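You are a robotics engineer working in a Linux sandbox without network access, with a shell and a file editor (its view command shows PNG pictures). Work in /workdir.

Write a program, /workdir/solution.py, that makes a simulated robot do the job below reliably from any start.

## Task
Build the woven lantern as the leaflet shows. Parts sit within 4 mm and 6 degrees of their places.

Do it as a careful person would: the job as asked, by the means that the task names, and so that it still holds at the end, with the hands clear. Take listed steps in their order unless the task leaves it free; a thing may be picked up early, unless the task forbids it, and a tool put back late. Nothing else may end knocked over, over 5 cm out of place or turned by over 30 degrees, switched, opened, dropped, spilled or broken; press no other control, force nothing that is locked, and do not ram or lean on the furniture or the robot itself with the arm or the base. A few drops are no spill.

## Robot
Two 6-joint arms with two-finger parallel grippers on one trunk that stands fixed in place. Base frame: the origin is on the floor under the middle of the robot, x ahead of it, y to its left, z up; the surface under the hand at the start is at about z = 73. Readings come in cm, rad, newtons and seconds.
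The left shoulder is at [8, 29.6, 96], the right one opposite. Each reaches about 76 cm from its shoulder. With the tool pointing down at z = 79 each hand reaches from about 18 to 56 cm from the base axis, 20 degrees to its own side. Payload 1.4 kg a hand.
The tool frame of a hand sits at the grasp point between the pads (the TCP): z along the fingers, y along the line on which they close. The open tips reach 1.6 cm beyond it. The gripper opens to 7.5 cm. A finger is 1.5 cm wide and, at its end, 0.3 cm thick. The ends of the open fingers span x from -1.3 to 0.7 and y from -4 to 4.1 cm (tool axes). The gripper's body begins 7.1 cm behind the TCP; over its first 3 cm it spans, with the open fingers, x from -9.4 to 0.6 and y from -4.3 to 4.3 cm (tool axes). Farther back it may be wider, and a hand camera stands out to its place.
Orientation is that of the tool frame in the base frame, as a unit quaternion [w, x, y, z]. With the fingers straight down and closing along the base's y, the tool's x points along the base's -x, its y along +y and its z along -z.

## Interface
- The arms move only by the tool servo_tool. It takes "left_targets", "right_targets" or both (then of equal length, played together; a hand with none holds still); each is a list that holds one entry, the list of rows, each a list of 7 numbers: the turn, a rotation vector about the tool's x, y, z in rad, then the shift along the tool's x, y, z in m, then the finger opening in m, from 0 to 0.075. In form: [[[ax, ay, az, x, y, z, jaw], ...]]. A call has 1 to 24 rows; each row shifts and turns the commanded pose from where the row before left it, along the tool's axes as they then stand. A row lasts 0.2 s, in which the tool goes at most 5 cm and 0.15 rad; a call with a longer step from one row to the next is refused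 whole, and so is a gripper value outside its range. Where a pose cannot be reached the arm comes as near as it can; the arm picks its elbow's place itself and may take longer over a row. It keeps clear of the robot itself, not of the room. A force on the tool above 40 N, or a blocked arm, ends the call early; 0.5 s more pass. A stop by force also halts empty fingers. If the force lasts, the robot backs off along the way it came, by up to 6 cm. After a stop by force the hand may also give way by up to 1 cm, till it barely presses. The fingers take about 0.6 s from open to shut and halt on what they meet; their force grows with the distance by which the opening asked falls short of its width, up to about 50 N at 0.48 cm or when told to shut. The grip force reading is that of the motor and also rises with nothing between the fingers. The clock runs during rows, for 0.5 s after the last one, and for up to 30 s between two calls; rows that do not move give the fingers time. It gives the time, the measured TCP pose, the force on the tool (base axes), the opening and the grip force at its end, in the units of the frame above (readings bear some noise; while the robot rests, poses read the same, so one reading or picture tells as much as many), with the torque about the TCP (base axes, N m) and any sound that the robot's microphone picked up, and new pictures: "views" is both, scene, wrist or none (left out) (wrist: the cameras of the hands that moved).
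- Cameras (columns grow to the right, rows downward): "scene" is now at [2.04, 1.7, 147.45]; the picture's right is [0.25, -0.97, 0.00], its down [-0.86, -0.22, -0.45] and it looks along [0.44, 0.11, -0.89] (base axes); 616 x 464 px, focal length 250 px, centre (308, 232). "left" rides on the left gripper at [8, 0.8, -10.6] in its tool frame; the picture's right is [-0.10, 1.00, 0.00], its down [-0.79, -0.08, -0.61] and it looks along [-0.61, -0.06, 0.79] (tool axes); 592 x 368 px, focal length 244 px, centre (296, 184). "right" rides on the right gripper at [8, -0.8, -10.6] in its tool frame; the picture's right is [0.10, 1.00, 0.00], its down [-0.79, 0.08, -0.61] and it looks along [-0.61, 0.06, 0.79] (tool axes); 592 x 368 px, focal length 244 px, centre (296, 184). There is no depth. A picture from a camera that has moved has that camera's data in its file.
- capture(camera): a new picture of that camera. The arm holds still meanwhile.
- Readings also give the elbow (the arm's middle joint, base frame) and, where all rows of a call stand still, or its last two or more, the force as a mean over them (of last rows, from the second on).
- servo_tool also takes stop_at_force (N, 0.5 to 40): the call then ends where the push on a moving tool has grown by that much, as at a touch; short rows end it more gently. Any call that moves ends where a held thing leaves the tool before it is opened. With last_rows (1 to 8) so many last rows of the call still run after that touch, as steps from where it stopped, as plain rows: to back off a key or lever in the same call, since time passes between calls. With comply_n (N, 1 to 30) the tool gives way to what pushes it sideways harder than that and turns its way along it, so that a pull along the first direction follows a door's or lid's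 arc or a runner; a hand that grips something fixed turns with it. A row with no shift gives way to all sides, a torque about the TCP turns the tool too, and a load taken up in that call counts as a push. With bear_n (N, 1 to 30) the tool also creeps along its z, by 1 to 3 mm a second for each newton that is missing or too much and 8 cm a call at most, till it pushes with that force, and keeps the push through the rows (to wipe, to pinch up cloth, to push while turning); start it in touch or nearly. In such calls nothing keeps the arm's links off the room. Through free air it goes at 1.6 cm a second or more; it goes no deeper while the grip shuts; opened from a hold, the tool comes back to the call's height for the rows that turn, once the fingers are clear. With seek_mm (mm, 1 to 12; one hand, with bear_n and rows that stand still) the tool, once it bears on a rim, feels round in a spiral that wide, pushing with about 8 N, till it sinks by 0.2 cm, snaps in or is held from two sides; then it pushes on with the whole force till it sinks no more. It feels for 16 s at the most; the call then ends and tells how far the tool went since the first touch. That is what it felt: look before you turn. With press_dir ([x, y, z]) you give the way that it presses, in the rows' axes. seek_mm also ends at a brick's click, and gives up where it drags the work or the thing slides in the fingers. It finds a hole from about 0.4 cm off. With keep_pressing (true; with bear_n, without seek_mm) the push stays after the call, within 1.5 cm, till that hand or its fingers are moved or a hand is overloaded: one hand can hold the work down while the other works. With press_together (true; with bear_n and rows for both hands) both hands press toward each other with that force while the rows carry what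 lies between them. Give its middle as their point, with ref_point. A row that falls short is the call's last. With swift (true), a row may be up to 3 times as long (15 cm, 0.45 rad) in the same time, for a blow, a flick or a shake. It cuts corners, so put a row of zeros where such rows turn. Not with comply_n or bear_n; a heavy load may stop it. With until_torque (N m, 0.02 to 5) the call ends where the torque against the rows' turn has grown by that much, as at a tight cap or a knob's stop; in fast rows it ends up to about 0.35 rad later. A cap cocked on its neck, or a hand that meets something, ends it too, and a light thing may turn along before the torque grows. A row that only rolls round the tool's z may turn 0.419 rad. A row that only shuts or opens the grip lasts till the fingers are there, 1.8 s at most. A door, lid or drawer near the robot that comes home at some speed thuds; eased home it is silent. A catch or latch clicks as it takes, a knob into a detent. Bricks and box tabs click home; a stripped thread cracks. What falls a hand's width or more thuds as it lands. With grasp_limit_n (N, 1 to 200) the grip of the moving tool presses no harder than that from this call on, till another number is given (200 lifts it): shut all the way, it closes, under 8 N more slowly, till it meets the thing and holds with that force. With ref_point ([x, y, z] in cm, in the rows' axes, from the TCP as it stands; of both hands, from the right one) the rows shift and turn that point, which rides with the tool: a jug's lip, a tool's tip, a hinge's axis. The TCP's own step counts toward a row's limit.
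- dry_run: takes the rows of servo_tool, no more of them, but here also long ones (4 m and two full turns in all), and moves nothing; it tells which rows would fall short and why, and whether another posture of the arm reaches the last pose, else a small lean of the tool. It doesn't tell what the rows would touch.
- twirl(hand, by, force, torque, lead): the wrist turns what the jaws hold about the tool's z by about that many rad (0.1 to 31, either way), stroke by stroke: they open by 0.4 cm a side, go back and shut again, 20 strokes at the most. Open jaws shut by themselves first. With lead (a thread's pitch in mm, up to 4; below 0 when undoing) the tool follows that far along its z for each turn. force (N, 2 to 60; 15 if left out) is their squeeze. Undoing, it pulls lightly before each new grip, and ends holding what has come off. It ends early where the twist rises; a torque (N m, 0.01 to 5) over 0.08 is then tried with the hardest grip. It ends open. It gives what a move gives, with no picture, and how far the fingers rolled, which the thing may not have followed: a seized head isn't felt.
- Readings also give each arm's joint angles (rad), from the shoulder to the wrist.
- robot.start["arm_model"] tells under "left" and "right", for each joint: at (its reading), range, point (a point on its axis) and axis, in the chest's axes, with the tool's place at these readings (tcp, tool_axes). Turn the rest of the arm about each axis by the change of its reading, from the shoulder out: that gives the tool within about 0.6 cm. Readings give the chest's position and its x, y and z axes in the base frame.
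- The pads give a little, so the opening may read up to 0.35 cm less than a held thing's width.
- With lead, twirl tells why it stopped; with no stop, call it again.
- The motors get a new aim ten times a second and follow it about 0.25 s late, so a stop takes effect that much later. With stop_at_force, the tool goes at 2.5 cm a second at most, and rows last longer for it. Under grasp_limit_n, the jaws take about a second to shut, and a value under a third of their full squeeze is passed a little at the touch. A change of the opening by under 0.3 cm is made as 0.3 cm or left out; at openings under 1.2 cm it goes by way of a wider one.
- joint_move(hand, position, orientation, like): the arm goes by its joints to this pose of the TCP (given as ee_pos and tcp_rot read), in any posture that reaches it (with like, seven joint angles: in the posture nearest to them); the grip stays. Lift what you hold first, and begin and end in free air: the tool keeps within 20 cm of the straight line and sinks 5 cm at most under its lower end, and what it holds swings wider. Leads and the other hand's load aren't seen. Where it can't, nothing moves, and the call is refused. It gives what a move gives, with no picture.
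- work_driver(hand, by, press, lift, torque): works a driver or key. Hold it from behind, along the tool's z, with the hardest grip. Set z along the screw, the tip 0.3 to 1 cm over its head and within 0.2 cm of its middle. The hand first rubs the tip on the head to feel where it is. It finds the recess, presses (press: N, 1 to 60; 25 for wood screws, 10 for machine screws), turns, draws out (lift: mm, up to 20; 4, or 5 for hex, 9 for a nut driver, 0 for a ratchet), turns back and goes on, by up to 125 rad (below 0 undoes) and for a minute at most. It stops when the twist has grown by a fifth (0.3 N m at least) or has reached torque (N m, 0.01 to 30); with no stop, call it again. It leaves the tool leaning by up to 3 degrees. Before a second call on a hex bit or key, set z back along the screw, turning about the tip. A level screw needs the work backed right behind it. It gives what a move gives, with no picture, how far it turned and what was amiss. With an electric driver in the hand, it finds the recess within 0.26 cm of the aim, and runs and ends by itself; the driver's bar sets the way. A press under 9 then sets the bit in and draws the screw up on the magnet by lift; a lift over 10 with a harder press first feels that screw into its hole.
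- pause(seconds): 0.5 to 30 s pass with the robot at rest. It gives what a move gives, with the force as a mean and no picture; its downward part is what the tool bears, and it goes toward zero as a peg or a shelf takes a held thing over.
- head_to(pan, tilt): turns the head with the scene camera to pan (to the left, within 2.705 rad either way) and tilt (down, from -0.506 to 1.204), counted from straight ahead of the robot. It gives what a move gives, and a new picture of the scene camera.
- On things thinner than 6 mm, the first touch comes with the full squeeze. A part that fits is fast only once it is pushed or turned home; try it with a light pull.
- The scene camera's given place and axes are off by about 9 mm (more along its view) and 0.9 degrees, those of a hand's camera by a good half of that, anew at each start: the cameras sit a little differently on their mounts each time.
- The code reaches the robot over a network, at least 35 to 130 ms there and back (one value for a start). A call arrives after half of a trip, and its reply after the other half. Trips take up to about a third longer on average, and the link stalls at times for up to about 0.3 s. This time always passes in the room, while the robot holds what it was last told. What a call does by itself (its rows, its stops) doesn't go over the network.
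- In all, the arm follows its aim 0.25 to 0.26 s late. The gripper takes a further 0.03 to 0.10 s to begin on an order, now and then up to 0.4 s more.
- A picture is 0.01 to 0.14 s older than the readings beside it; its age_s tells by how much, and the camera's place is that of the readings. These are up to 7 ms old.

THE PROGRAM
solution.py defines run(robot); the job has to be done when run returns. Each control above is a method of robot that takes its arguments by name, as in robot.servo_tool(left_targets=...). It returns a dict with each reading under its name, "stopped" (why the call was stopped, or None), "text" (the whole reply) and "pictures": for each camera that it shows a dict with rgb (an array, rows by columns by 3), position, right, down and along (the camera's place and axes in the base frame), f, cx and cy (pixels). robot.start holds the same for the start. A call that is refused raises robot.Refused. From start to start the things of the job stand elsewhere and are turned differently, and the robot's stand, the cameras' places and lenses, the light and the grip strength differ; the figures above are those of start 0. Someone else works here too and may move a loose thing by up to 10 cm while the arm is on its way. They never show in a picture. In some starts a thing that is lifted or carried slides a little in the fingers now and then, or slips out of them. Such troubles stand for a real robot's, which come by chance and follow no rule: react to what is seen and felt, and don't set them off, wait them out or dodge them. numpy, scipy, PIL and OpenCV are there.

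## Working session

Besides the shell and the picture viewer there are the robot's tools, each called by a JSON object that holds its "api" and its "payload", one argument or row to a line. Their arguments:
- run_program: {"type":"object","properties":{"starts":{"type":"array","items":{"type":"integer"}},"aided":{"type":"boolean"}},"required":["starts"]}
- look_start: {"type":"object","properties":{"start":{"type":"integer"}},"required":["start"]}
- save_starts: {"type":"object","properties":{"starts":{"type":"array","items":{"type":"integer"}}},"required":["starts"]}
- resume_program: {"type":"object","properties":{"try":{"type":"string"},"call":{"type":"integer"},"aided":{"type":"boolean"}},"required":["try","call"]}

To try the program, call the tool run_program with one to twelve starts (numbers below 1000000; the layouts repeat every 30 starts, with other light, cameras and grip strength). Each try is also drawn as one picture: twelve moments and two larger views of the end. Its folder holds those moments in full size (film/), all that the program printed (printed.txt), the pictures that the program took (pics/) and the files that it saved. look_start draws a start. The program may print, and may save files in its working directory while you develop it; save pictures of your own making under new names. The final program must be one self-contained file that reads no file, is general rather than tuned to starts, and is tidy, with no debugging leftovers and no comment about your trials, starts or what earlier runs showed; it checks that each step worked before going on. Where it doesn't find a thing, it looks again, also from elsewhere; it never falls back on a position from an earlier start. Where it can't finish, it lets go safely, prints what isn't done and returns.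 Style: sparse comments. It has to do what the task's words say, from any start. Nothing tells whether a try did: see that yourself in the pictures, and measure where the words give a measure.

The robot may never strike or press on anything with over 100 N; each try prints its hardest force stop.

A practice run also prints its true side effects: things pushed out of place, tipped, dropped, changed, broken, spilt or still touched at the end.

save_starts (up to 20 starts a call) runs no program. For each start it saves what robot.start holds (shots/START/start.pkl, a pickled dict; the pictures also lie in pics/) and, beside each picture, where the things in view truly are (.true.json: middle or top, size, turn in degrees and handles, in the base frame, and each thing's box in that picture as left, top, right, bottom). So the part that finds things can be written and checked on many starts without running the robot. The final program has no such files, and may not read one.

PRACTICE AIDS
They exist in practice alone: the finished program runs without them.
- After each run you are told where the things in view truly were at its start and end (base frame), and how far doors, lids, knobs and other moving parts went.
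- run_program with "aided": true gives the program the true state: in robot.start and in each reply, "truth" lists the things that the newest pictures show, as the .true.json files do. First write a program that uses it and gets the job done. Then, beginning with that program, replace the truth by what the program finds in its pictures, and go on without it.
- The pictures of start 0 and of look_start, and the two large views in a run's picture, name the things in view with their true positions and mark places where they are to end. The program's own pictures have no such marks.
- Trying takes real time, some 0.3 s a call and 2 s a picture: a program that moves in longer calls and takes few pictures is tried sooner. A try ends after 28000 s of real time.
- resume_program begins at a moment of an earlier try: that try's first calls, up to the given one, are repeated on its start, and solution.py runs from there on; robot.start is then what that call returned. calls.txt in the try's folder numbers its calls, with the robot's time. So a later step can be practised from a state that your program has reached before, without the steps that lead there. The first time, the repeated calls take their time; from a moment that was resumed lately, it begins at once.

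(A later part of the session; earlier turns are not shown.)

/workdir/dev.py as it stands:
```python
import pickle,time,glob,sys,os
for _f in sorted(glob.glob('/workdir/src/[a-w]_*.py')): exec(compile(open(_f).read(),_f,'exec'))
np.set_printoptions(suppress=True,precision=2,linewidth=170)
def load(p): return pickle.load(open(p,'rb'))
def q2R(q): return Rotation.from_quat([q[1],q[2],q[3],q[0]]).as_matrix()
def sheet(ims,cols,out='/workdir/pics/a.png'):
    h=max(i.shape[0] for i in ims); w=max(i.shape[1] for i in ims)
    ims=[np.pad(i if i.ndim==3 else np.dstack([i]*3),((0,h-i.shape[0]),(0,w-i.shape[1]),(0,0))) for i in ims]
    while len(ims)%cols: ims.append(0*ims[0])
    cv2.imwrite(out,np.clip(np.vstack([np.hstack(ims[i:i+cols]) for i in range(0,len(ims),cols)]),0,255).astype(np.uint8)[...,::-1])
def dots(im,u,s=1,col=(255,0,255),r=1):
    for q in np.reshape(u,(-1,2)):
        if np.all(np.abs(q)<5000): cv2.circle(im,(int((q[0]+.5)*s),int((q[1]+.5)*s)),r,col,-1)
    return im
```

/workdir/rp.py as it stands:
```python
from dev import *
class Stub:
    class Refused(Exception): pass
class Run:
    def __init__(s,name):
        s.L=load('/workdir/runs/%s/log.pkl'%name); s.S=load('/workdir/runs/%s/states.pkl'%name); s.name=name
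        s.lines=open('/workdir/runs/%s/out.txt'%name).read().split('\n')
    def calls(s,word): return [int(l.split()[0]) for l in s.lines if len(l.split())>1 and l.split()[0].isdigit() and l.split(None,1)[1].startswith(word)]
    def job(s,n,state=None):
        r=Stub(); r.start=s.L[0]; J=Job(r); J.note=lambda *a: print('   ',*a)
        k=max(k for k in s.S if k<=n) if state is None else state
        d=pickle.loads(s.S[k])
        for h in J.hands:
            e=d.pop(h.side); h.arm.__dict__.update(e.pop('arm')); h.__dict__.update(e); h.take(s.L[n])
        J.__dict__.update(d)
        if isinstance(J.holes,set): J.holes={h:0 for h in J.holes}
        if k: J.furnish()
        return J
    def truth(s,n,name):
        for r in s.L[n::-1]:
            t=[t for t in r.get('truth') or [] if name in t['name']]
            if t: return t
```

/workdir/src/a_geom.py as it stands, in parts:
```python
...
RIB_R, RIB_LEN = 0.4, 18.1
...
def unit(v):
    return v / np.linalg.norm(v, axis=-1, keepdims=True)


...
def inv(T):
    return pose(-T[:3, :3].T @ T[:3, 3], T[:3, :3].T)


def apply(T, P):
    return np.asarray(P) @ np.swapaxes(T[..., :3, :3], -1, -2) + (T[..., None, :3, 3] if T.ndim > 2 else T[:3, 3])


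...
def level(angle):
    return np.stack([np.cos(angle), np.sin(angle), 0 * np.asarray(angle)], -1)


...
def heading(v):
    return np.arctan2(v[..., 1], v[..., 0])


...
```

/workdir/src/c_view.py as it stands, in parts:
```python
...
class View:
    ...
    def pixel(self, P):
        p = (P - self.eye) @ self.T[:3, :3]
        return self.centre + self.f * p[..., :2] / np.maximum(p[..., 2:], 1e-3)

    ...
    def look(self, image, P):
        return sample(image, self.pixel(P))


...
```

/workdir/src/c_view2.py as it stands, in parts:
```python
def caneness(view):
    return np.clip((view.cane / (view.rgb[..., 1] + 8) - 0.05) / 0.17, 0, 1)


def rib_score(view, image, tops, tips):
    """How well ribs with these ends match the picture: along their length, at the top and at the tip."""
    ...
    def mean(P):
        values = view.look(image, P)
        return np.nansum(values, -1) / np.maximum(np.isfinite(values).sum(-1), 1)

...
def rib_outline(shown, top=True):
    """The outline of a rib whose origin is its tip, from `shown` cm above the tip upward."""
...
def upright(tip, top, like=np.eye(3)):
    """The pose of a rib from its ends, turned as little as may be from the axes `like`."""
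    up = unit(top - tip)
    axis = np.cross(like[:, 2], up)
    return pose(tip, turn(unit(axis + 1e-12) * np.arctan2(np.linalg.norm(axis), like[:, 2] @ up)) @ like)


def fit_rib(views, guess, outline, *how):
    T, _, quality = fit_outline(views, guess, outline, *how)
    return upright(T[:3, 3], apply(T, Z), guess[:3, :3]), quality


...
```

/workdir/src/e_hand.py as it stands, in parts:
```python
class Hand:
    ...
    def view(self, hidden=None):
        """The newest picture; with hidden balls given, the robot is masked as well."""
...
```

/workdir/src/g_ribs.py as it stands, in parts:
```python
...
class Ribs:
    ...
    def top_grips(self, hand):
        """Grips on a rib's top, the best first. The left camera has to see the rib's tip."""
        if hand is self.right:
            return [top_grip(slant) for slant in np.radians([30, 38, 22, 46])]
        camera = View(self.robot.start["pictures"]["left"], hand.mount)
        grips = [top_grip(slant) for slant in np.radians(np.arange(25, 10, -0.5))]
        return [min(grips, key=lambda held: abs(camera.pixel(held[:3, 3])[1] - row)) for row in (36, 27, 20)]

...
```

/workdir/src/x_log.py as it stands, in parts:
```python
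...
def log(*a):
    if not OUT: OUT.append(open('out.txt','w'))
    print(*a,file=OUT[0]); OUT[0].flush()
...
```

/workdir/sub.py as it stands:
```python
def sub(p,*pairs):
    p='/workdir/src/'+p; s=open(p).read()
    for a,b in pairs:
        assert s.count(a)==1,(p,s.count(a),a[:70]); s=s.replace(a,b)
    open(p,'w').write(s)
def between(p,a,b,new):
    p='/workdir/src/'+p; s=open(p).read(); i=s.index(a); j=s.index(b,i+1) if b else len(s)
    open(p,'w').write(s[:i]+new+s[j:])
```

View /workdir/pics/a.png

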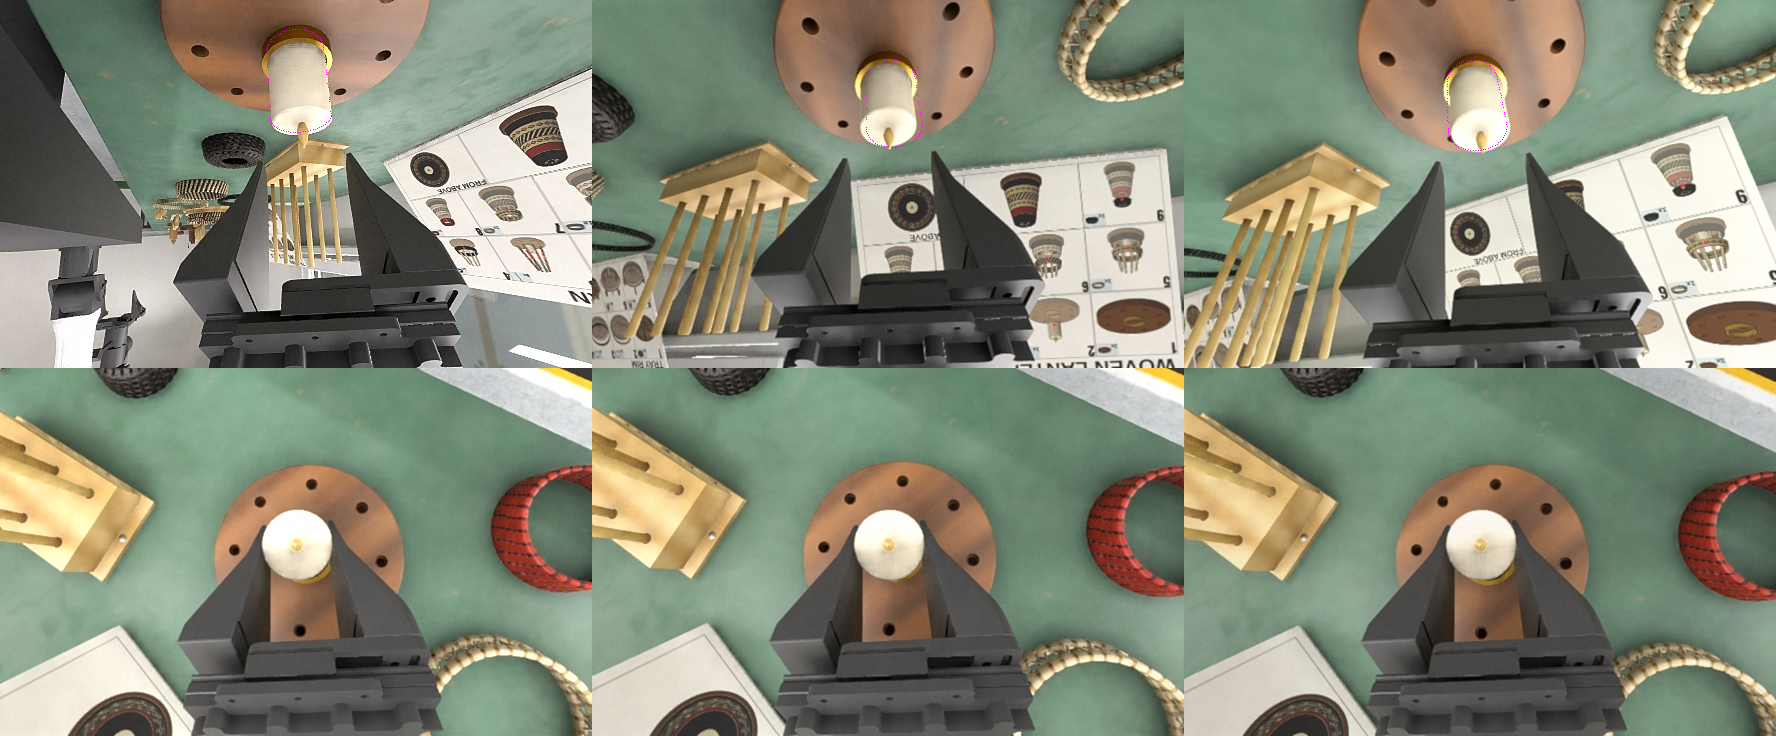

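```bash
cd /workdir && cat > t20.py <<'E'
from rp import *
for name,ns in (('023_start0',[29]),('023_start8',[9,17,28,49,79,90,95,107,208,311]),('020_start4',[45,500])):
    R=Run(name)
    for n in ns:
        c=R.truth(n,'candle')[0]; f=[t for t in R.truth(n,'foot')][0]
        print(name,n,np.array(c['centre'])-f['centre'],c.get('tilt'),f['centre'],f['yaw'])
E
python3 t20.py; cat tr2.py; python3 tr2.py 023_start8 | tail -12 | cut -c1-200;  cut -c1-150 runs/023_start8/out.txt | awk '$1>=208' | grep -v '   in'
```

```text
023_start0 29 [ 0.  -0.1  4. ] 0 [28.8, 28.0, 74.5] 21.0
023_start8 9 [-17.3  -9.2   1.8] 0 [35.2, 22.2, 74.5] 162.0
023_start8 17 [ 0.  -0.2  6.5] 7 [35.2, 22.2, 74.5] 162.0
023_start8 28 [0.  0.1 6.1] 7 [35.1, 22.1, 74.5] 162.0
023_start8 49 [0.  0.  6.3] 7 [34.9, 22.0, 74.5] 162.0
023_start8 79 [-0.1 -0.2  6.2] 8 [34.9, 22.0, 74.5] 162.0
023_start8 90 [13.4  0.5  1.8] 0 [34.9, 22.0, 74.5] 162.0
023_start8 95 [0.1 0.2 6.3] 1 [34.9, 22.0, 74.5] 162.0
023_start8 107 [0. 0. 4.] 0 [34.9, 22.0, 74.5] 162.0
023_start8 208 [0. 0. 4.] 0 [34.9, 22.0, 74.5] 162.0
023_start8 311 [0. 0. 4.] 0 [34.9, 22.0, 74.5] 162.0
020_start4 45 [ 0.  -0.1  4. ] 0 [43.9, 13.6, 74.5] 177.0
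020_start4 500 [0. 0. 4.] 0 [43.9, 13.5, 74.5] 177.0
from rp import *
R=Run(sys.argv[1]); last={}
for i,r in enumerate(R.L):
    T=r.get('truth') or []
    for t in T:
        if 'foot' in t['name']: foot=np.array(t['centre']); yaw=np.radians(t['yaw'])
    out=[]
    for t in T:
        d=np.array(t['centre'])-foot
        if 'rib' in t['name'] and 4<np.hypot(*d[:2])<5.5 and abs(d[2]-8)<0.3:
            a=heading(d)-yaw; k=int(np.round(a/(np.pi/4)))%8; o=level(yaw+k*np.pi/4)
            e=np.round([d@o-4.84,d@np.cross(Z,o)],2)
            if k not in last or np.abs(e-last[k]).max()>0.02: out.append('%d:%s'%(k,e)); last[k]=e
    if out: print(i,foot[:2],' '.join(out),[l[:40] for l in R.lines if l.startswith('%d '%i)][:1])
248 [34.9 22. ] 3:[0.04 0.1 ] ['248    top [-0.15  0.12 -0.04]']
249 [34.9 22. ] 3:[-0.05  0.14] ['249    top [-0.08  0.05 -0.02]']
250 [34.9 22. ] 4:[-0.28  0.53] 3:[-0.28  0.14] []
270 [34.9 22. ] 6:[-0.1  -0.04] ['270    in -1.41 -1.19 [0.03 0.02 0.  ] 1']
271 [34.9 22. ] 6:[-0.   -0.01] ['271    in -1.66 -1.53 [-0.11  0.08  0.01']
274 [34.9 22. ] 6:[-0.1  -0.04] ['274    top [ 0.01 -0.08 -0.01]']
275 [34.9 22. ] 4:[-0.32  0.31] 5:[-0.24 -0.21] 6:[-0.19 -0.07] []
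306 [34.9 22. ] 2:[-0.13  0.06] ['306    in -1.55 -1.49 [ 0.02 -0.04  0.01']
307 [34.9 22. ] 2:[-0.1  -0.04] ['307    in -1.8 -1.69 [-0.09 -0.05  0.01]']
309 [34.9 22. ] 4:[-0.35  0.41] ['309    top [ 0.03  0.07 -0.02]']
310 [34.9 22. ] 2:[-0.22  0.03] []
311 [34.9 22. ] 6:[-0.29 -0.1 ] ['311 stands 6 [ 0.06  0.23 -0.04] 1.52645']
208 stands 0 [ 0.27 -1.01  0.09] 1.7478669892256327
208 STEP add_rib
209 rack left 6 [-0.08  0.38 18.09] 1.7299455732909639
214 over 1 0.83 [-0.06  0.11 -0.  ] 1.0 [ 4.81  0.06 16.72] [-0.54  0.01 -0.57] 0.97
226    top [-0.13 -0.15 -0.04]
227    top [-0.08  0.02 -0.01]
229 stands 1 [-0.04 -0.14 -0.01] 1.9743152375181325
229 STEP add_rib
230 rack left 0 [-0.13  0.13 18.1 ] 1.9255862638046806
234 over 7 0.83 [-0.08 -0.2  -0.  ] 1.0 [ 4.87  0.06 16.59] [-0.48 -0.01 -0.7 ] 1.0
247    top [-0.22  0.18 -0.05]
248    top [-0.15  0.12 -0.04]
249    top [-0.08  0.05 -0.02]
251 stands 7 [ 0.16  0.09 -0.01] 1.9999515451493903
251 STEP add_rib
252 rack left 5 [-0.04  0.19 18.1 ] 1.9904805147715865
260 over 2 0.74 [-0.1   0.05 -0.  ] 1.0 [ 4.49  0.05 16.45] [-0.73  0.02 -0.89] 0.85
273    top [-0.03 -0.25 -0.05]
274    top [ 0.01 -0.08 -0.01]
276 stands 2 [ 0.22 -0.13 -0.02] 1.9720184384296389
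276 STEP add_rib
278 sight right 0 [ 0.09 -0.04 -0.07  0.58  3.64  1.41] 0.6666666666666666
279 sight right 0 [ 0.    0.   -0.01 -0.81 -1.71  0.03] 0.4583333333333333
280 sight right 0 [-0.03 -0.01 -0.04  0.12  0.72  0.37] 0.6319444444444444
281 sight right 0 [ 0.01 -0.01 -0.   -0.1   0.29 -0.14] 0.625
281 zero [-0.02  0.07  0.26  4.21  1.86 -4.52] [ 1.83 -0.43 -0.35] 0.7557303528845503
282 rack right 4 [-0.12 -0.27 18.09] 1.9819685373376483
289 offer right [-0.05  1.1  -0.15] [-0.    0.    0.01] 1.5583500475861067
295 over 6 0.74 [-0.28 -0.36 -0.  ] 1.0 [ 4.73  0.03 17.23] [-0.34 -0.01 -0.14] 0.88
308    top [ 0.07  0.14 -0.03]
309    top [ 0.03  0.07 -0.02]
311 stands 6 [ 0.06  0.23 -0.04] 1.526451251878872
311 STEP add_rib
311 TROUBLE add_rib no rib is in reach
316 survey {'crown': array([26. , -4.4]), 'narrow openwork band': array([52.8, 60. ]), 'wide openwork band': array([38.8, 40.8]), 'black band': array(
317 foot [ 0.    0.    0.   -0.05 -0.01  0.03] 0.7767857142857143
317 TROUBLE add_rib no rib is in reach
322 survey {'crown': array([26.4, -4.8]), 'narrow openwork band': array([52.8, 60. ]), 'wide openwork band': array([38.8, 40.8]), 'black band': array(
323 foot [ 0.    0.    0.   -0.01  0.01  0.01] 0.7366071428571429
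323 TROUBLE add_rib no rib is in reach
328 survey {'crown': array([26.4, -4.8]), 'narrow openwork band': array([52.8, 60. ]), 'wide openwork band': array([38.8, 40.8]), 'black band': array(
329 foot [-0.    0.   -0.    0.03 -0.04  0.02] 0.7633928571428571
329 TROUBLE add_rib no rib is in reach
334 survey {'crown': array([26.4, -4.8]), 'narrow openwork band': array([52.8, 60. ]), 'wide openwork band': array([38.8, 40.8]), 'black band': array(
335 foot [-0.    0.   -0.   -0.04 -0.    0.01] 0.7678571428571429
335 TROUBLE add_rib no rib is in reach
340 survey {'crown': array([26.4, -4.8]), 'narrow openwork band': array([52.8, 60. ]), 'wide openwork band': array([38.8, 40.8]), 'black band': array(
341 foot [ 0.    0.    0.   -0.05  0.04 -0.06] 0.7633928571428571
341 TROUBLE add_rib no rib is in reach
```

```bash
cd /workdir && cat > t21.py <<'E'
from sub import *
between('c_view2.py','def find_held_rib','def find_offered_rib','''def find_end_face(view, rib):
    """How far a held rib's top lies beyond where it is thought: there the yellow cane turns grey."""
    slides = np.arange(-1.7, 0.9, 0.03)
    front = 0.95 * RIB_R * level(heading(apply(inv(rib), view.eye)) + np.array([[-0.4], [0], [0.4]]))
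    red, blue = (view.look(view.rgb[..., k], apply(rib, front + (RIB_LEN + slides[:, None]) * Z)).mean(0) for k in (0, 2))
    grey = 2 * np.log(blue + 20) - np.log(red + 20)
    risen = grey - np.minimum.accumulate(grey) > 0.27
    return slides[risen.argmax()] if risen.any() else 0


def find_held_rib(view, tool, held):
    """The rib's pose in the tool frame, looked for round the pose `held`, and the fit's quality."""
    slide = find_end_face(view, tool @ held)
    swing, across = np.mgrid[-0.3:0.3:0.008, -0.02:0.021:0.008].reshape(2, -1)
    up = Rotation.from_rotvec(np.c_[across, swing, 0 * swing]).apply(held[:3, 2])
    tops, image = apply(held, (RIB_LEN - 1) * Z) + (1 + slide) * up, caneness(view)
    image[:80] *= np.clip(view.red[:80] / 30 - 2, 0, 1)
    length, _, tip = rib_score(view, image, apply(tool, tops), apply(tool, tops - RIB_LEN * up))
    best = np.argmax(length + tip - 0.5 * np.abs(swing))
    guess = tool @ upright(tops[best] - RIB_LEN * up[best], tops[best], held[:3, :3])
    T, quality = fit_rib([view], guess, rib_outline(0, False), (3, 2, 2), [0.02] * 3 + [0.03] * 3, (RIB_LEN - 1) * Z)
    return inv(tool) @ T, min(quality, tip[best])


''')
E
cat sub.py; python3 t21.py
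cat > t22.py <<'E'
from rp import *
import re
for name in ('023_start8','020_start4'):
    R=Run(name); ov=R.calls('over')
    for n in ov:
        J=R.job(n); v=J.left.view()
        held,sure=find_held_rib(v,J.left.T,J.top_grips(J.left)[0])
        i=[k for k,l in enumerate(R.lines) if l.startswith('%d over'%n)][0]; l0=R.lines[i]; i+=1
        while ' in ' in R.lines[i+1]: i+=1
        oldtip=np.array(re.findall(r'\[(.*?)\]',l0)[1].split(),float)
        h=float(R.lines[i].split()[3])
        print(name,n,l0.split()[2],held[:3,3],apply(held,RIB_LEN*Z),round(sure,2),'old',oldtip,'depth',-h,'new depth',round(-h+(oldtip-held[:3,3])@held[:3,2],2),R.lines[i].split()[-1],R.lines[i+1].split()[1])
E
python3 t22.py; grep stands runs/020_start4/out.txt
```

```text
def sub(p,*pairs):
    p='/workdir/src/'+p; s=open(p).read()
    for a,b in pairs:
        assert s.count(a)==1,(p,s.count(a),a[:70]); s=s.replace(a,b)
    open(p,'w').write(s)
def between(p,a,b,new):
    p='/workdir/src/'+p; s=open(p).read(); i=s.index(a); j=s.index(b,i+1) if b else len(s)
    open(p,'w').write(s[:i]+new+s[j:])
023_start8 113 0 [ 4.87  0.07 16.42] [-0.57 -0.01 -0.84] 0.94 old [ 4.7   0.03 18.05] depth 1.17 new depth -0.33 4.7 top
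023_start8 138 0 [ 4.69  0.05 16.45] [-0.57 -0.   -0.87] 0.99 old [ 4.53  0.02 17.88] depth 0.97 new depth -0.35 3.7 top
023_start8 165 0 [ 4.79  0.04 16.52] [-0.54 -0.   -0.78] 0.99 old [ 4.6   0.   18.19] depth 1.23 new depth -0.32 4.7 top
023_start8 191 0 [ 4.9   0.05 16.54] [-0.53 -0.01 -0.72] 0.98 old [ 4.9   0.05 16.55] depth 1.57 new depth 1.56 8.5 top
023_start8 214 1 [ 4.82  0.06 16.69] [-0.49  0.01 -0.61] 0.97 old [ 4.81  0.06 16.72] depth 1.51 new depth 1.49 5.4 top
023_start8 234 7 [ 4.86  0.05 16.65] [-0.5  -0.01 -0.64] 1.0 old [ 4.87  0.06 16.59] depth 1.61 new depth 1.66 11.1 top
023_start8 260 2 [ 4.49  0.06 16.35] [-0.59  0.03 -1.02] 0.79 old [ 4.49  0.05 16.45] depth 1.59 new depth 1.5 8.1 top
023_start8 295 6 [ 4.74  0.04 17.12] [-0.37 -0.01 -0.24] 0.87 old [ 4.73  0.03 17.23] depth 1.69 new depth 1.59 5.0 top
020_start4 52 0 [ 6.08 -0.04 16.09] [-0.61 -0.   -0.73] 0.94 old [ 6.09 -0.04 16.03] depth 1.56 new depth 1.61 7.6 top
020_start4 84 7 [ 5.07 -0.01 16.93] [-0.41 -0.04 -0.32] 0.97 old [ 5.08 -0.01 16.79] depth -0.05 new depth 0.08 3.7 over
020_start4 94 7 [ 5.08 -0.01 16.93] [-0.41 -0.03 -0.32] 0.97 old [ 5.09 -0.   16.79] depth 1.59 new depth 1.72 7.5 top
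020_start4 130 1 [ 4.98 -0.05 17.02] [-0.39  0.01 -0.26] 0.96 old [ 5.   -0.05 16.88] depth 1.52 new depth 1.65 8.6 top
020_start4 165 6 [ 5.01  0.01 17.17] [-0.35 -0.02 -0.12] 0.98 old [ 5.    0.01 17.22] depth 1.68 new depth 1.63 8.4 top
020_start4 201 2 [ 4.75 -0.02 17.09] [-0.38 -0.   -0.27] 0.94 old [ 4.77 -0.01 16.89] depth 1.41 new depth 1.6 3.6 top
020_start4 234 5 [ 4.79  0.01 16.86] [-0.44  0.   -0.47] 0.57 old [ 4.8   0.   16.74] depth 1.31 new depth 1.42 5.4 top
020_start4 268 3 [ 4.95  0.01 17.03] [-0.39  0.   -0.27] 0.84 old [ 4.97  0.02 16.75] depth 1.35 new depth 1.61 6.1 top
020_start4 301 4 [ 4.95  0.1  17.28] [-0.31 -0.02 -0.04] 0.51 old [ 4.99  0.1  16.95] depth 0.98 new depth 1.28 4.6 over
020_start4 313 4 [ 4.94  0.02 16.93] [-0.4   0.01 -0.36] 0.56 old [ 4.94  0.04 16.85] depth 0.9 new depth 0.98 5.7 over
020_start4 325 4 [ 5.02  0.02 16.75] [-0.45  0.02 -0.5 ] 0.62 old [ 5.02  0.02 16.83] depth 0.88 new depth 0.81 4.6 over
020_start4 337 4 [ 5.06  0.08 16.77] [-0.44 -0.01 -0.47] 0.57 old [ 5.05  0.08 16.82] depth 0.91 new depth 0.86 6.9 over
020_start4 349 4 [ 5.11  0.06 16.85] [-0.42 -0.01 -0.39] 0.56 old [ 5.14  0.09 16.79] depth -0.54 new depth -0.49 6.0 over
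020_start4 356 4 [ 5.11  0.06 16.75] [-0.45 -0.01 -0.47] 0.58 old [ 5.11  0.07 16.8 ] depth 0.92 new depth 0.88 5.0 TROUBLE
020_start4 395 4 [ 4.7   0.08 17.  ] [-0.39 -0.02 -0.36] 0.61 old [ 4.76  0.08 16.5 ] depth 0.88 new depth 1.35 5.9 over
020_start4 408 4 [ 4.71  0.09 16.94] [-0.41 -0.02 -0.42] 0.69 old [ 4.76  0.09 16.5 ] depth 1.02 new depth 1.43 11.4 top
70 stands 0 [ 0.08  0.03 -0.01] 1.8607233894416513
111 stands 7 [0.16 0.01 0.01] 1.9997901036279306
148 stands 1 [ 0.22 -0.06  0.02] 1.9743898508397089
184 stands 6 [-0.32  0.32 -0.05] 1.815130917249792
217 stands 2 [-0.36 -0.17 -0.05] 1.9387824442614252
250 stands 5 [ 0.24 -0.25  0.01] 1.2458811793318105
284 stands 3 [ 0.16 -0.11 -0.03] 1.7215157065295421
422 stands 4 [ 0.05  0.08 -0.03] 0.9900137420859825
```

```bash
cd /workdir && cat > t17.py <<'E'
from rp import *
ims=[]
R=Run('020_start4')
for n in (301,313,325,337,395,408):
    J=R.job(n); v=J.left.view()
    held=J.top_grips(J.left)[0]; T=J.left.T@held
    u=v.pixel(apply(T,RIB_LEN*Z)).astype(int)
    s=find_end_face(v,T)
    c=v.rgb[u[1]-50:u[1]+30,u[0]-25:u[0]+25]
    c=cv2.resize(c,None,fx=6,fy=6,interpolation=cv2.INTER_CUBIC)
    p=v.pixel(apply(T,(RIB_LEN+s)*Z+0.38*unit(apply(inv(T),v.eye)*[1,1,0])))-[u[0]-25,u[1]-50]
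    ims.append(dots(c,p,6,r=2))
sheet(ims,6)
E
python3 t17.py
```

```text
(no output)
```

View /workdir/pics/a.png

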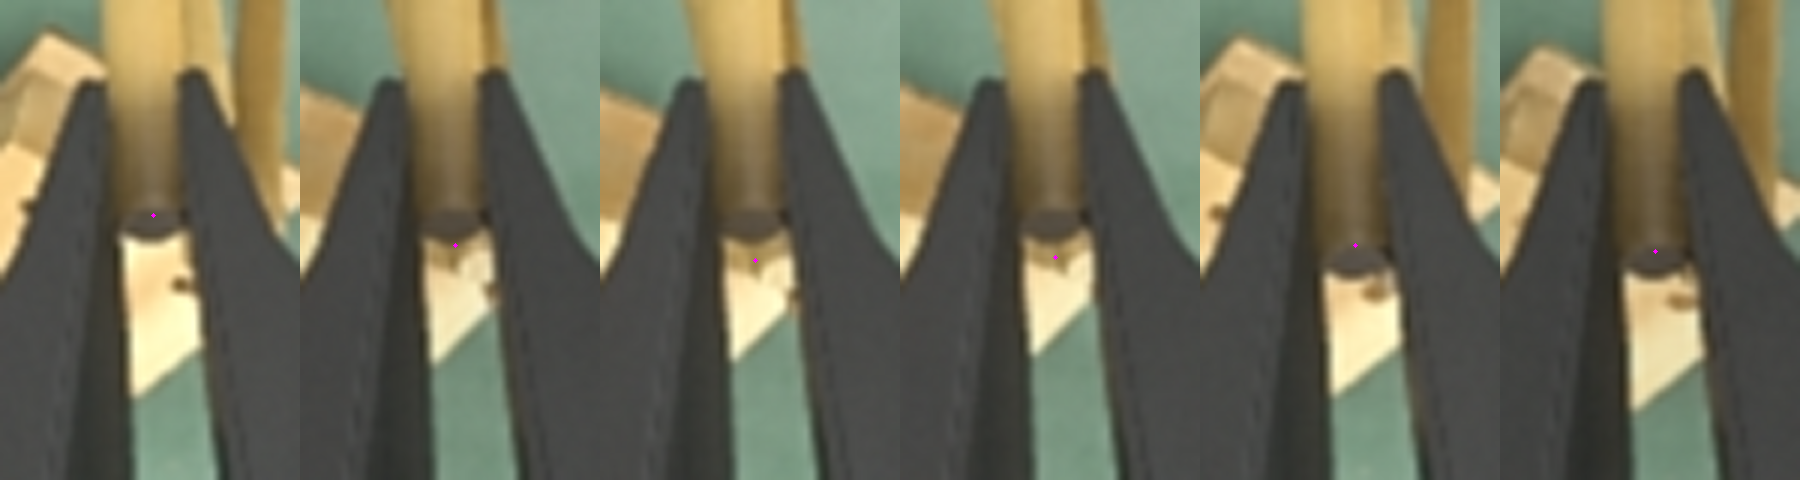

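```bash
cd /workdir && cat > t21.py <<'E'
from sub import *
sub('c_view2.py',('''    grey = 2 * np.log(blue + 20) - np.log(red + 20)
    risen = grey - np.minimum.accumulate(grey) > 0.27
    return slides[risen.argmax()] if risen.any() else 0
''','''    greyer, lighter = (v[10:] - v[:-10] for v in (np.log((blue + 10) / (red + 10)), np.log(blue + 20)))
    edge = greyer + 0.7 * np.maximum(lighter, 0) > 0.19
    return slides[10 + edge.argmax()] if edge.any() else 0
'''),('np.arange(-1.7, 0.9, 0.03)','np.arange(-1.9, 0.9, 0.03)'))
E
python3 t21.py; python3 t22.py | cut -c1-140
cat > t18.py <<'E'
from rp import *
for name in ('023_start8','020_start4'):
    R=Run(name); o=[]
    for n in R.calls('over'):
        J=R.job(n); view=J.left.view(); rib=J.left.T@J.top_grips(J.left)[0]
        slides = np.arange(-1.9, 0.9, 0.03)
        front = 0.95 * RIB_R * level(heading(apply(inv(rib), view.eye)) + np.array([[-0.4], [0], [0.4]]))
        red, blue = (view.look(view.rgb[..., k], apply(rib, front + (RIB_LEN + slides[:, None]) * Z)).mean(0) for k in (0, 2))
        greyer, lighter = (v[10:] - v[:-10] for v in (np.log((blue + 10) / (red + 10)), np.log(blue + 20)))
        e=greyer + 0.7 * np.maximum(lighter, 0); i=(e>0.19).argmax()
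        o.append('%d:%.2f/%.2f'%(n,e[:i-5].max(),e[i:i+6].max()))
    print(*o)
E
python3 t18.py
```

```text
023_start8 113 0 [ 4.87  0.07 16.45] [-0.56 -0.01 -0.82] 0.94 old [ 4.7   0.03 18.05] depth 1.17 new depth -0.31 4.7 top
023_start8 138 0 [ 4.69  0.04 16.47] [-0.56  0.   -0.85] 0.98 old [ 4.53  0.02 17.88] depth 0.97 new depth -0.33 3.7 top
023_start8 165 0 [ 4.78  0.04 16.57] [-0.53  0.01 -0.73] 0.97 old [ 4.6   0.   18.19] depth 1.23 new depth -0.27 4.7 top
023_start8 191 0 [ 4.9   0.05 16.56] [-0.53 -0.01 -0.7 ] 0.97 old [ 4.9   0.05 16.55] depth 1.57 new depth 1.58 8.5 top
023_start8 214 1 [ 4.81  0.06 16.72] [-0.49  0.01 -0.59] 0.96 old [ 4.81  0.06 16.72] depth 1.51 new depth 1.51 5.4 top
023_start8 234 7 [ 4.86  0.05 16.64] [-0.5  -0.01 -0.65] 1.0 old [ 4.87  0.06 16.59] depth 1.61 new depth 1.65 11.1 top
023_start8 260 2 [ 4.5   0.06 16.34] [-0.6   0.03 -1.03] 0.79 old [ 4.49  0.05 16.45] depth 1.59 new depth 1.49 8.1 top
023_start8 295 6 [ 4.74  0.04 17.14] [-0.37 -0.01 -0.22] 0.87 old [ 4.73  0.03 17.23] depth 1.69 new depth 1.61 5.0 top
020_start4 52 0 [ 6.08 -0.04 16.08] [-0.61 -0.   -0.74] 0.94 old [ 6.09 -0.04 16.03] depth 1.56 new depth 1.6 7.6 top
020_start4 84 7 [ 5.07 -0.01 16.92] [-0.41 -0.04 -0.33] 0.97 old [ 5.08 -0.01 16.79] depth -0.05 new depth 0.07 3.7 over
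020_start4 94 7 [ 5.08 -0.01 16.95] [-0.4  -0.03 -0.3 ] 0.97 old [ 5.09 -0.   16.79] depth 1.59 new depth 1.74 7.5 top
020_start4 130 1 [ 4.98 -0.05 17.04] [-0.38  0.01 -0.25] 0.96 old [ 5.   -0.05 16.88] depth 1.52 new depth 1.67 8.6 top
020_start4 165 6 [ 5.01  0.01 17.19] [-0.34 -0.02 -0.1 ] 0.98 old [ 5.    0.01 17.22] depth 1.68 new depth 1.65 8.4 top
020_start4 201 2 [ 4.76 -0.02 17.08] [-0.38 -0.   -0.28] 0.94 old [ 4.77 -0.01 16.89] depth 1.41 new depth 1.59 3.6 top
020_start4 234 5 [ 4.79  0.01 16.88] [-0.43  0.01 -0.45] 0.57 old [ 4.8   0.   16.74] depth 1.31 new depth 1.44 5.4 top
020_start4 268 3 [ 4.94  0.01 17.02] [-0.39  0.   -0.28] 0.84 old [ 4.97  0.02 16.75] depth 1.35 new depth 1.6 6.1 top
020_start4 301 4 [ 4.94  0.1  17.36] [-0.28 -0.02  0.03] 0.51 old [ 4.99  0.1  16.95] depth 0.98 new depth 1.36 4.6 over
020_start4 313 4 [ 4.9   0.03 17.28] [-0.3  -0.   -0.06] 0.56 old [ 4.94  0.04 16.85] depth 0.9 new depth 1.3 5.7 over
020_start4 325 4 [ 5.03  0.01 16.71] [-0.47  0.02 -0.54] 0.61 old [ 5.02  0.02 16.83] depth 0.88 new depth 0.77 4.6 over
020_start4 337 4 [ 5.01  0.07 17.24] [-0.3  -0.01 -0.06] 0.57 old [ 5.05  0.08 16.82] depth 0.91 new depth 1.3 6.9 over
020_start4 349 4 [ 5.09  0.02 17.22] [-0.31  0.02 -0.05] 0.56 old [ 5.14  0.09 16.79] depth -0.54 new depth -0.14 6.0 over
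020_start4 356 4 [ 5.07  0.06 17.23] [-0.31  0.   -0.06] 0.57 old [ 5.11  0.07 16.8 ] depth 0.92 new depth 1.32 5.0 TROUBLE
020_start4 395 4 [ 4.7   0.08 17.03] [-0.38 -0.02 -0.35] 0.63 old [ 4.76  0.08 16.5 ] depth 0.88 new depth 1.37 5.9 over
020_start4 408 4 [ 4.7   0.09 17.02] [-0.38 -0.01 -0.35] 0.66 old [ 4.76  0.09 16.5 ] depth 1.02 new depth 1.51 11.4 top
113:0.05/0.31 138:0.06/0.44 165:0.05/0.29 191:0.05/0.36 214:0.10/1.62 234:0.04/1.27 260:0.14/1.54 295:0.04/0.35
52:0.04/0.86 84:0.04/1.44 94:0.01/1.36 130:0.02/1.64 165:0.03/1.18 201:0.02/1.54 234:0.03/1.01 268:0.04/1.06 301:0.04/0.29 313:0.09/0.20 325:0.18/0.52 337:0.09/0.22 349:0.05/0.21 356:0.06/0.20 395:0.04/0.38 408:0.04/0.30
```

```bash
cd /workdir && cat > t21.py <<'E'
from sub import *
sub('c_view2.py',('np.maximum(lighter, 0) > 0.19','np.maximum(lighter, 0) > 0.13 + 1.5 / (blue[:-10] + 10)'))
E
python3 t21.py; python3 t22.py | awk '{print $2,$(NF-2)}' | tr '\n' ';'; cat > t20.py <<'E'
from rp import *
for name,ns in (('023_start8',[0,316]),('020_start4',[430])):
    R=Run(name)
    for n in ns:
        for t in R.truth(n,'rib'): print(name,n,{k:v for k,v in t.items() if k!='box'})
E
python3 t20.py | cut -c1-260; ls runs/023_start8 runs/020_start4 | head -30
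```

```text
113 -0.28;138 -0.33;165 -0.24;191 1.61;214 1.51;234 1.65;260 1.49;295 1.64;52 1.6;84 0.07;94 1.74;130 1.67;165 1.65;201 1.59;234 1.44;268 1.6;301 1.42;313 1.36;325 1.28;337 1.43;349 -0.11;356 1.35;395 1.4;408 1.54;023_start8 0 {'name': 'cane rib', 'centre': [40.5, 3.3, 82.5], 'size': [0.8, 0.8, 18.1], 'yaw': 90.0, 'tilt': 0, 'foot_top_z': [73.5, 91.6]}
023_start8 0 {'name': 'cane rib', 'centre': [40.5, -0.9, 82.5], 'size': [0.8, 0.8, 18.1], 'yaw': 90.0, 'tilt': 0, 'foot_top_z': [73.5, 91.6]}
023_start8 0 {'name': 'cane rib', 'centre': [40.5, -5.1, 82.5], 'size': [0.8, 0.8, 18.1], 'yaw': 90.0, 'tilt': 0, 'foot_top_z': [73.5, 91.6]}
023_start8 0 {'name': 'cane rib', 'centre': [40.5, -9.3, 82.5], 'size': [0.8, 0.8, 18.1], 'yaw': 90.0, 'tilt': 0, 'foot_top_z': [73.5, 91.6]}
023_start8 0 {'name': 'cane rib', 'centre': [45.5, 3.3, 82.5], 'size': [0.8, 0.8, 18.1], 'yaw': 90.0, 'tilt': 0, 'foot_top_z': [73.5, 91.6]}
023_start8 0 {'name': 'cane rib', 'centre': [45.5, -0.9, 82.5], 'size': [0.8, 0.8, 18.1], 'yaw': 90.0, 'tilt': 0, 'foot_top_z': [73.5, 91.6]}
023_start8 0 {'name': 'cane rib', 'centre': [45.5, -5.1, 82.5], 'size': [0.8, 0.8, 18.1], 'yaw': 90.0, 'tilt': 0, 'foot_top_z': [73.5, 91.6]}
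023_start8 0 {'name': 'cane rib', 'centre': [45.5, -9.3, 82.5], 'size': [0.8, 0.8, 18.1], 'yaw': 90.0, 'tilt': 0, 'foot_top_z': [73.5, 91.6]}
023_start8 316 {'name': 'cane rib', 'centre': [40.4, 34.7, 73.4], 'size': [0.8, 0.8, 18.1], 'yaw': -89.0, 'tilt': 90, 'foot_top_z': [72.8, 73.9]}
023_start8 316 {'name': 'cane rib', 'centre': [39.4, 33.9, 73.4], 'size': [0.8, 0.8, 18.1], 'yaw': -89.0, 'tilt': 90, 'foot_top_z': [72.9, 73.9]}
023_start8 316 {'name': 'cane rib', 'centre': [39.3, 21.0, 82.5], 'size': [0.8, 0.8, 18.1], 'yaw': 83.0, 'tilt': 13, 'foot_top_z': [73.5, 91.4]}
023_start8 316 {'name': 'cane rib', 'centre': [37.1, 18.0, 82.5], 'size': [0.8, 0.8, 18.1], 'yaw': 117.0, 'tilt': 12, 'foot_top_z': [73.6, 91.4]}
023_start8 316 {'name': 'cane rib', 'centre': [40.2, 33.1, 73.4], 'size': [0.8, 0.8, 18.1], 'yaw': 90.0, 'tilt': 90, 'foot_top_z': [72.9, 73.9]}
023_start8 316 {'name': 'cane rib', 'centre': [39.1, 23.9, 82.5], 'size': [0.8, 0.8, 18.1], 'yaw': 120.0, 'tilt': 12, 'foot_top_z': [73.6, 91.4]}
023_start8 316 {'name': 'cane rib', 'centre': [36.4, 26.3, 82.5], 'size': [0.8, 0.8, 18.1], 'yaw': 149.0, 'tilt': 12, 'foot_top_z': [73.6, 91.4]}
023_start8 316 {'name': 'cane rib', 'centre': [33.5, 17.6, 82.5], 'size': [0.8, 0.8, 18.1], 'yaw': -132.0, 'tilt': 168, 'foot_top_z': [73.6, 91.5]}
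020_start4 430 {'name': 'cane rib', 'centre': [48.4, 12.8, 82.5], 'size': [0.8, 0.8, 18.1], 'yaw': 98.0, 'tilt': 13, 'foot_top_z': [73.6, 91.4]}
020_start4 430 {'name': 'cane rib', 'centre': [43.3, 9.0, 82.5], 'size': [0.8, 0.8, 18.1], 'yaw': -104.0, 'tilt': 167, 'foot_top_z': [73.5, 91.4]}
020_start4 430 {'name': 'cane rib', 'centre': [47.0, 16.9, 82.5], 'size': [0.8, 0.8, 18.1], 'yaw': -82.0, 'tilt': 167, 'foot_top_z': [73.6, 91.4]}
020_start4 430 {'name': 'cane rib', 'centre': [46.6, 9.9, 82.5], 'size': [0.8, 0.8, 18.1], 'yaw': -82.0, 'tilt': 167, 'foot_top_z': [73.5, 91.4]}
020_start4 430 {'name': 'cane rib', 'centre': [39.3, 13.6, 82.5], 'size': [0.8, 0.8, 18.1], 'yaw': -108.0, 'tilt': 168, 'foot_top_z': [73.6, 91.4]}
020_start4 430 {'name': 'cane rib', 'centre': [40.9, 17.0, 82.5], 'size': [0.8, 0.8, 18.1], 'yaw': -59.0, 'tilt': 167, 'foot_top_z': [73.6, 91.4]}
020_start4 430 {'name': 'cane rib', 'centre': [40.7, 10.3, 82.5], 'size': [0.8, 0.8, 18.1], 'yaw': -82.0, 'tilt': 167, 'foot_top_z': [73.5, 91.4]}
020_start4 430 {'name': 'cane rib', 'centre': [43.7, 18.1, 82.5], 'size': [0.8, 0.8, 18.1], 'yaw': -59.0, 'tilt': 167, 'foot_top_z': [73.5, 91.4]}
runs/020_start4:
calls.txt
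film
film.png
log.pkl
out.txt
pics
printed.txt
solution.py
states.pkl

runs/023_start8:
calls.txt
film
film.png
log.pkl
out.txt
pics
printed.txt
solution.py
states.pkl
```

```bash
cd /workdir && cat > t23.py <<'E'
from rp import *
ims=[]
def crop(v,p,w=30,s=6):
    u=v.pixel(p).astype(int); c=np.pad(v.rgb,((w,w),(w,w),(0,0)))[u[1]:u[1]+2*w,u[0]:u[0]+2*w]
    return cv2.resize(np.nan_to_num(c),None,fx=s,fy=s,interpolation=cv2.INTER_CUBIC)
R=Run('020_start4')
for n in R.calls('offer')[:4]:
    J=R.job(n); v=J.left.view(); ims.append(crop(v,apply(J.left.T,[0,0,2.8])))
for n in R.calls('rack')[1:5]:
    J=R.job(n); v=J.right.view(); ims.append(crop(v,apply(J.right.T,[1,0,2.2])))
for n in R.calls('stands')[:4]:
    J=R.job(n); v=J.left.view(); ims.append(crop(v,apply(J.left.T,[0.6,0,2.6])))
sheet(ims,4)
E
python3 t23.py
```

```text
(no output)
```

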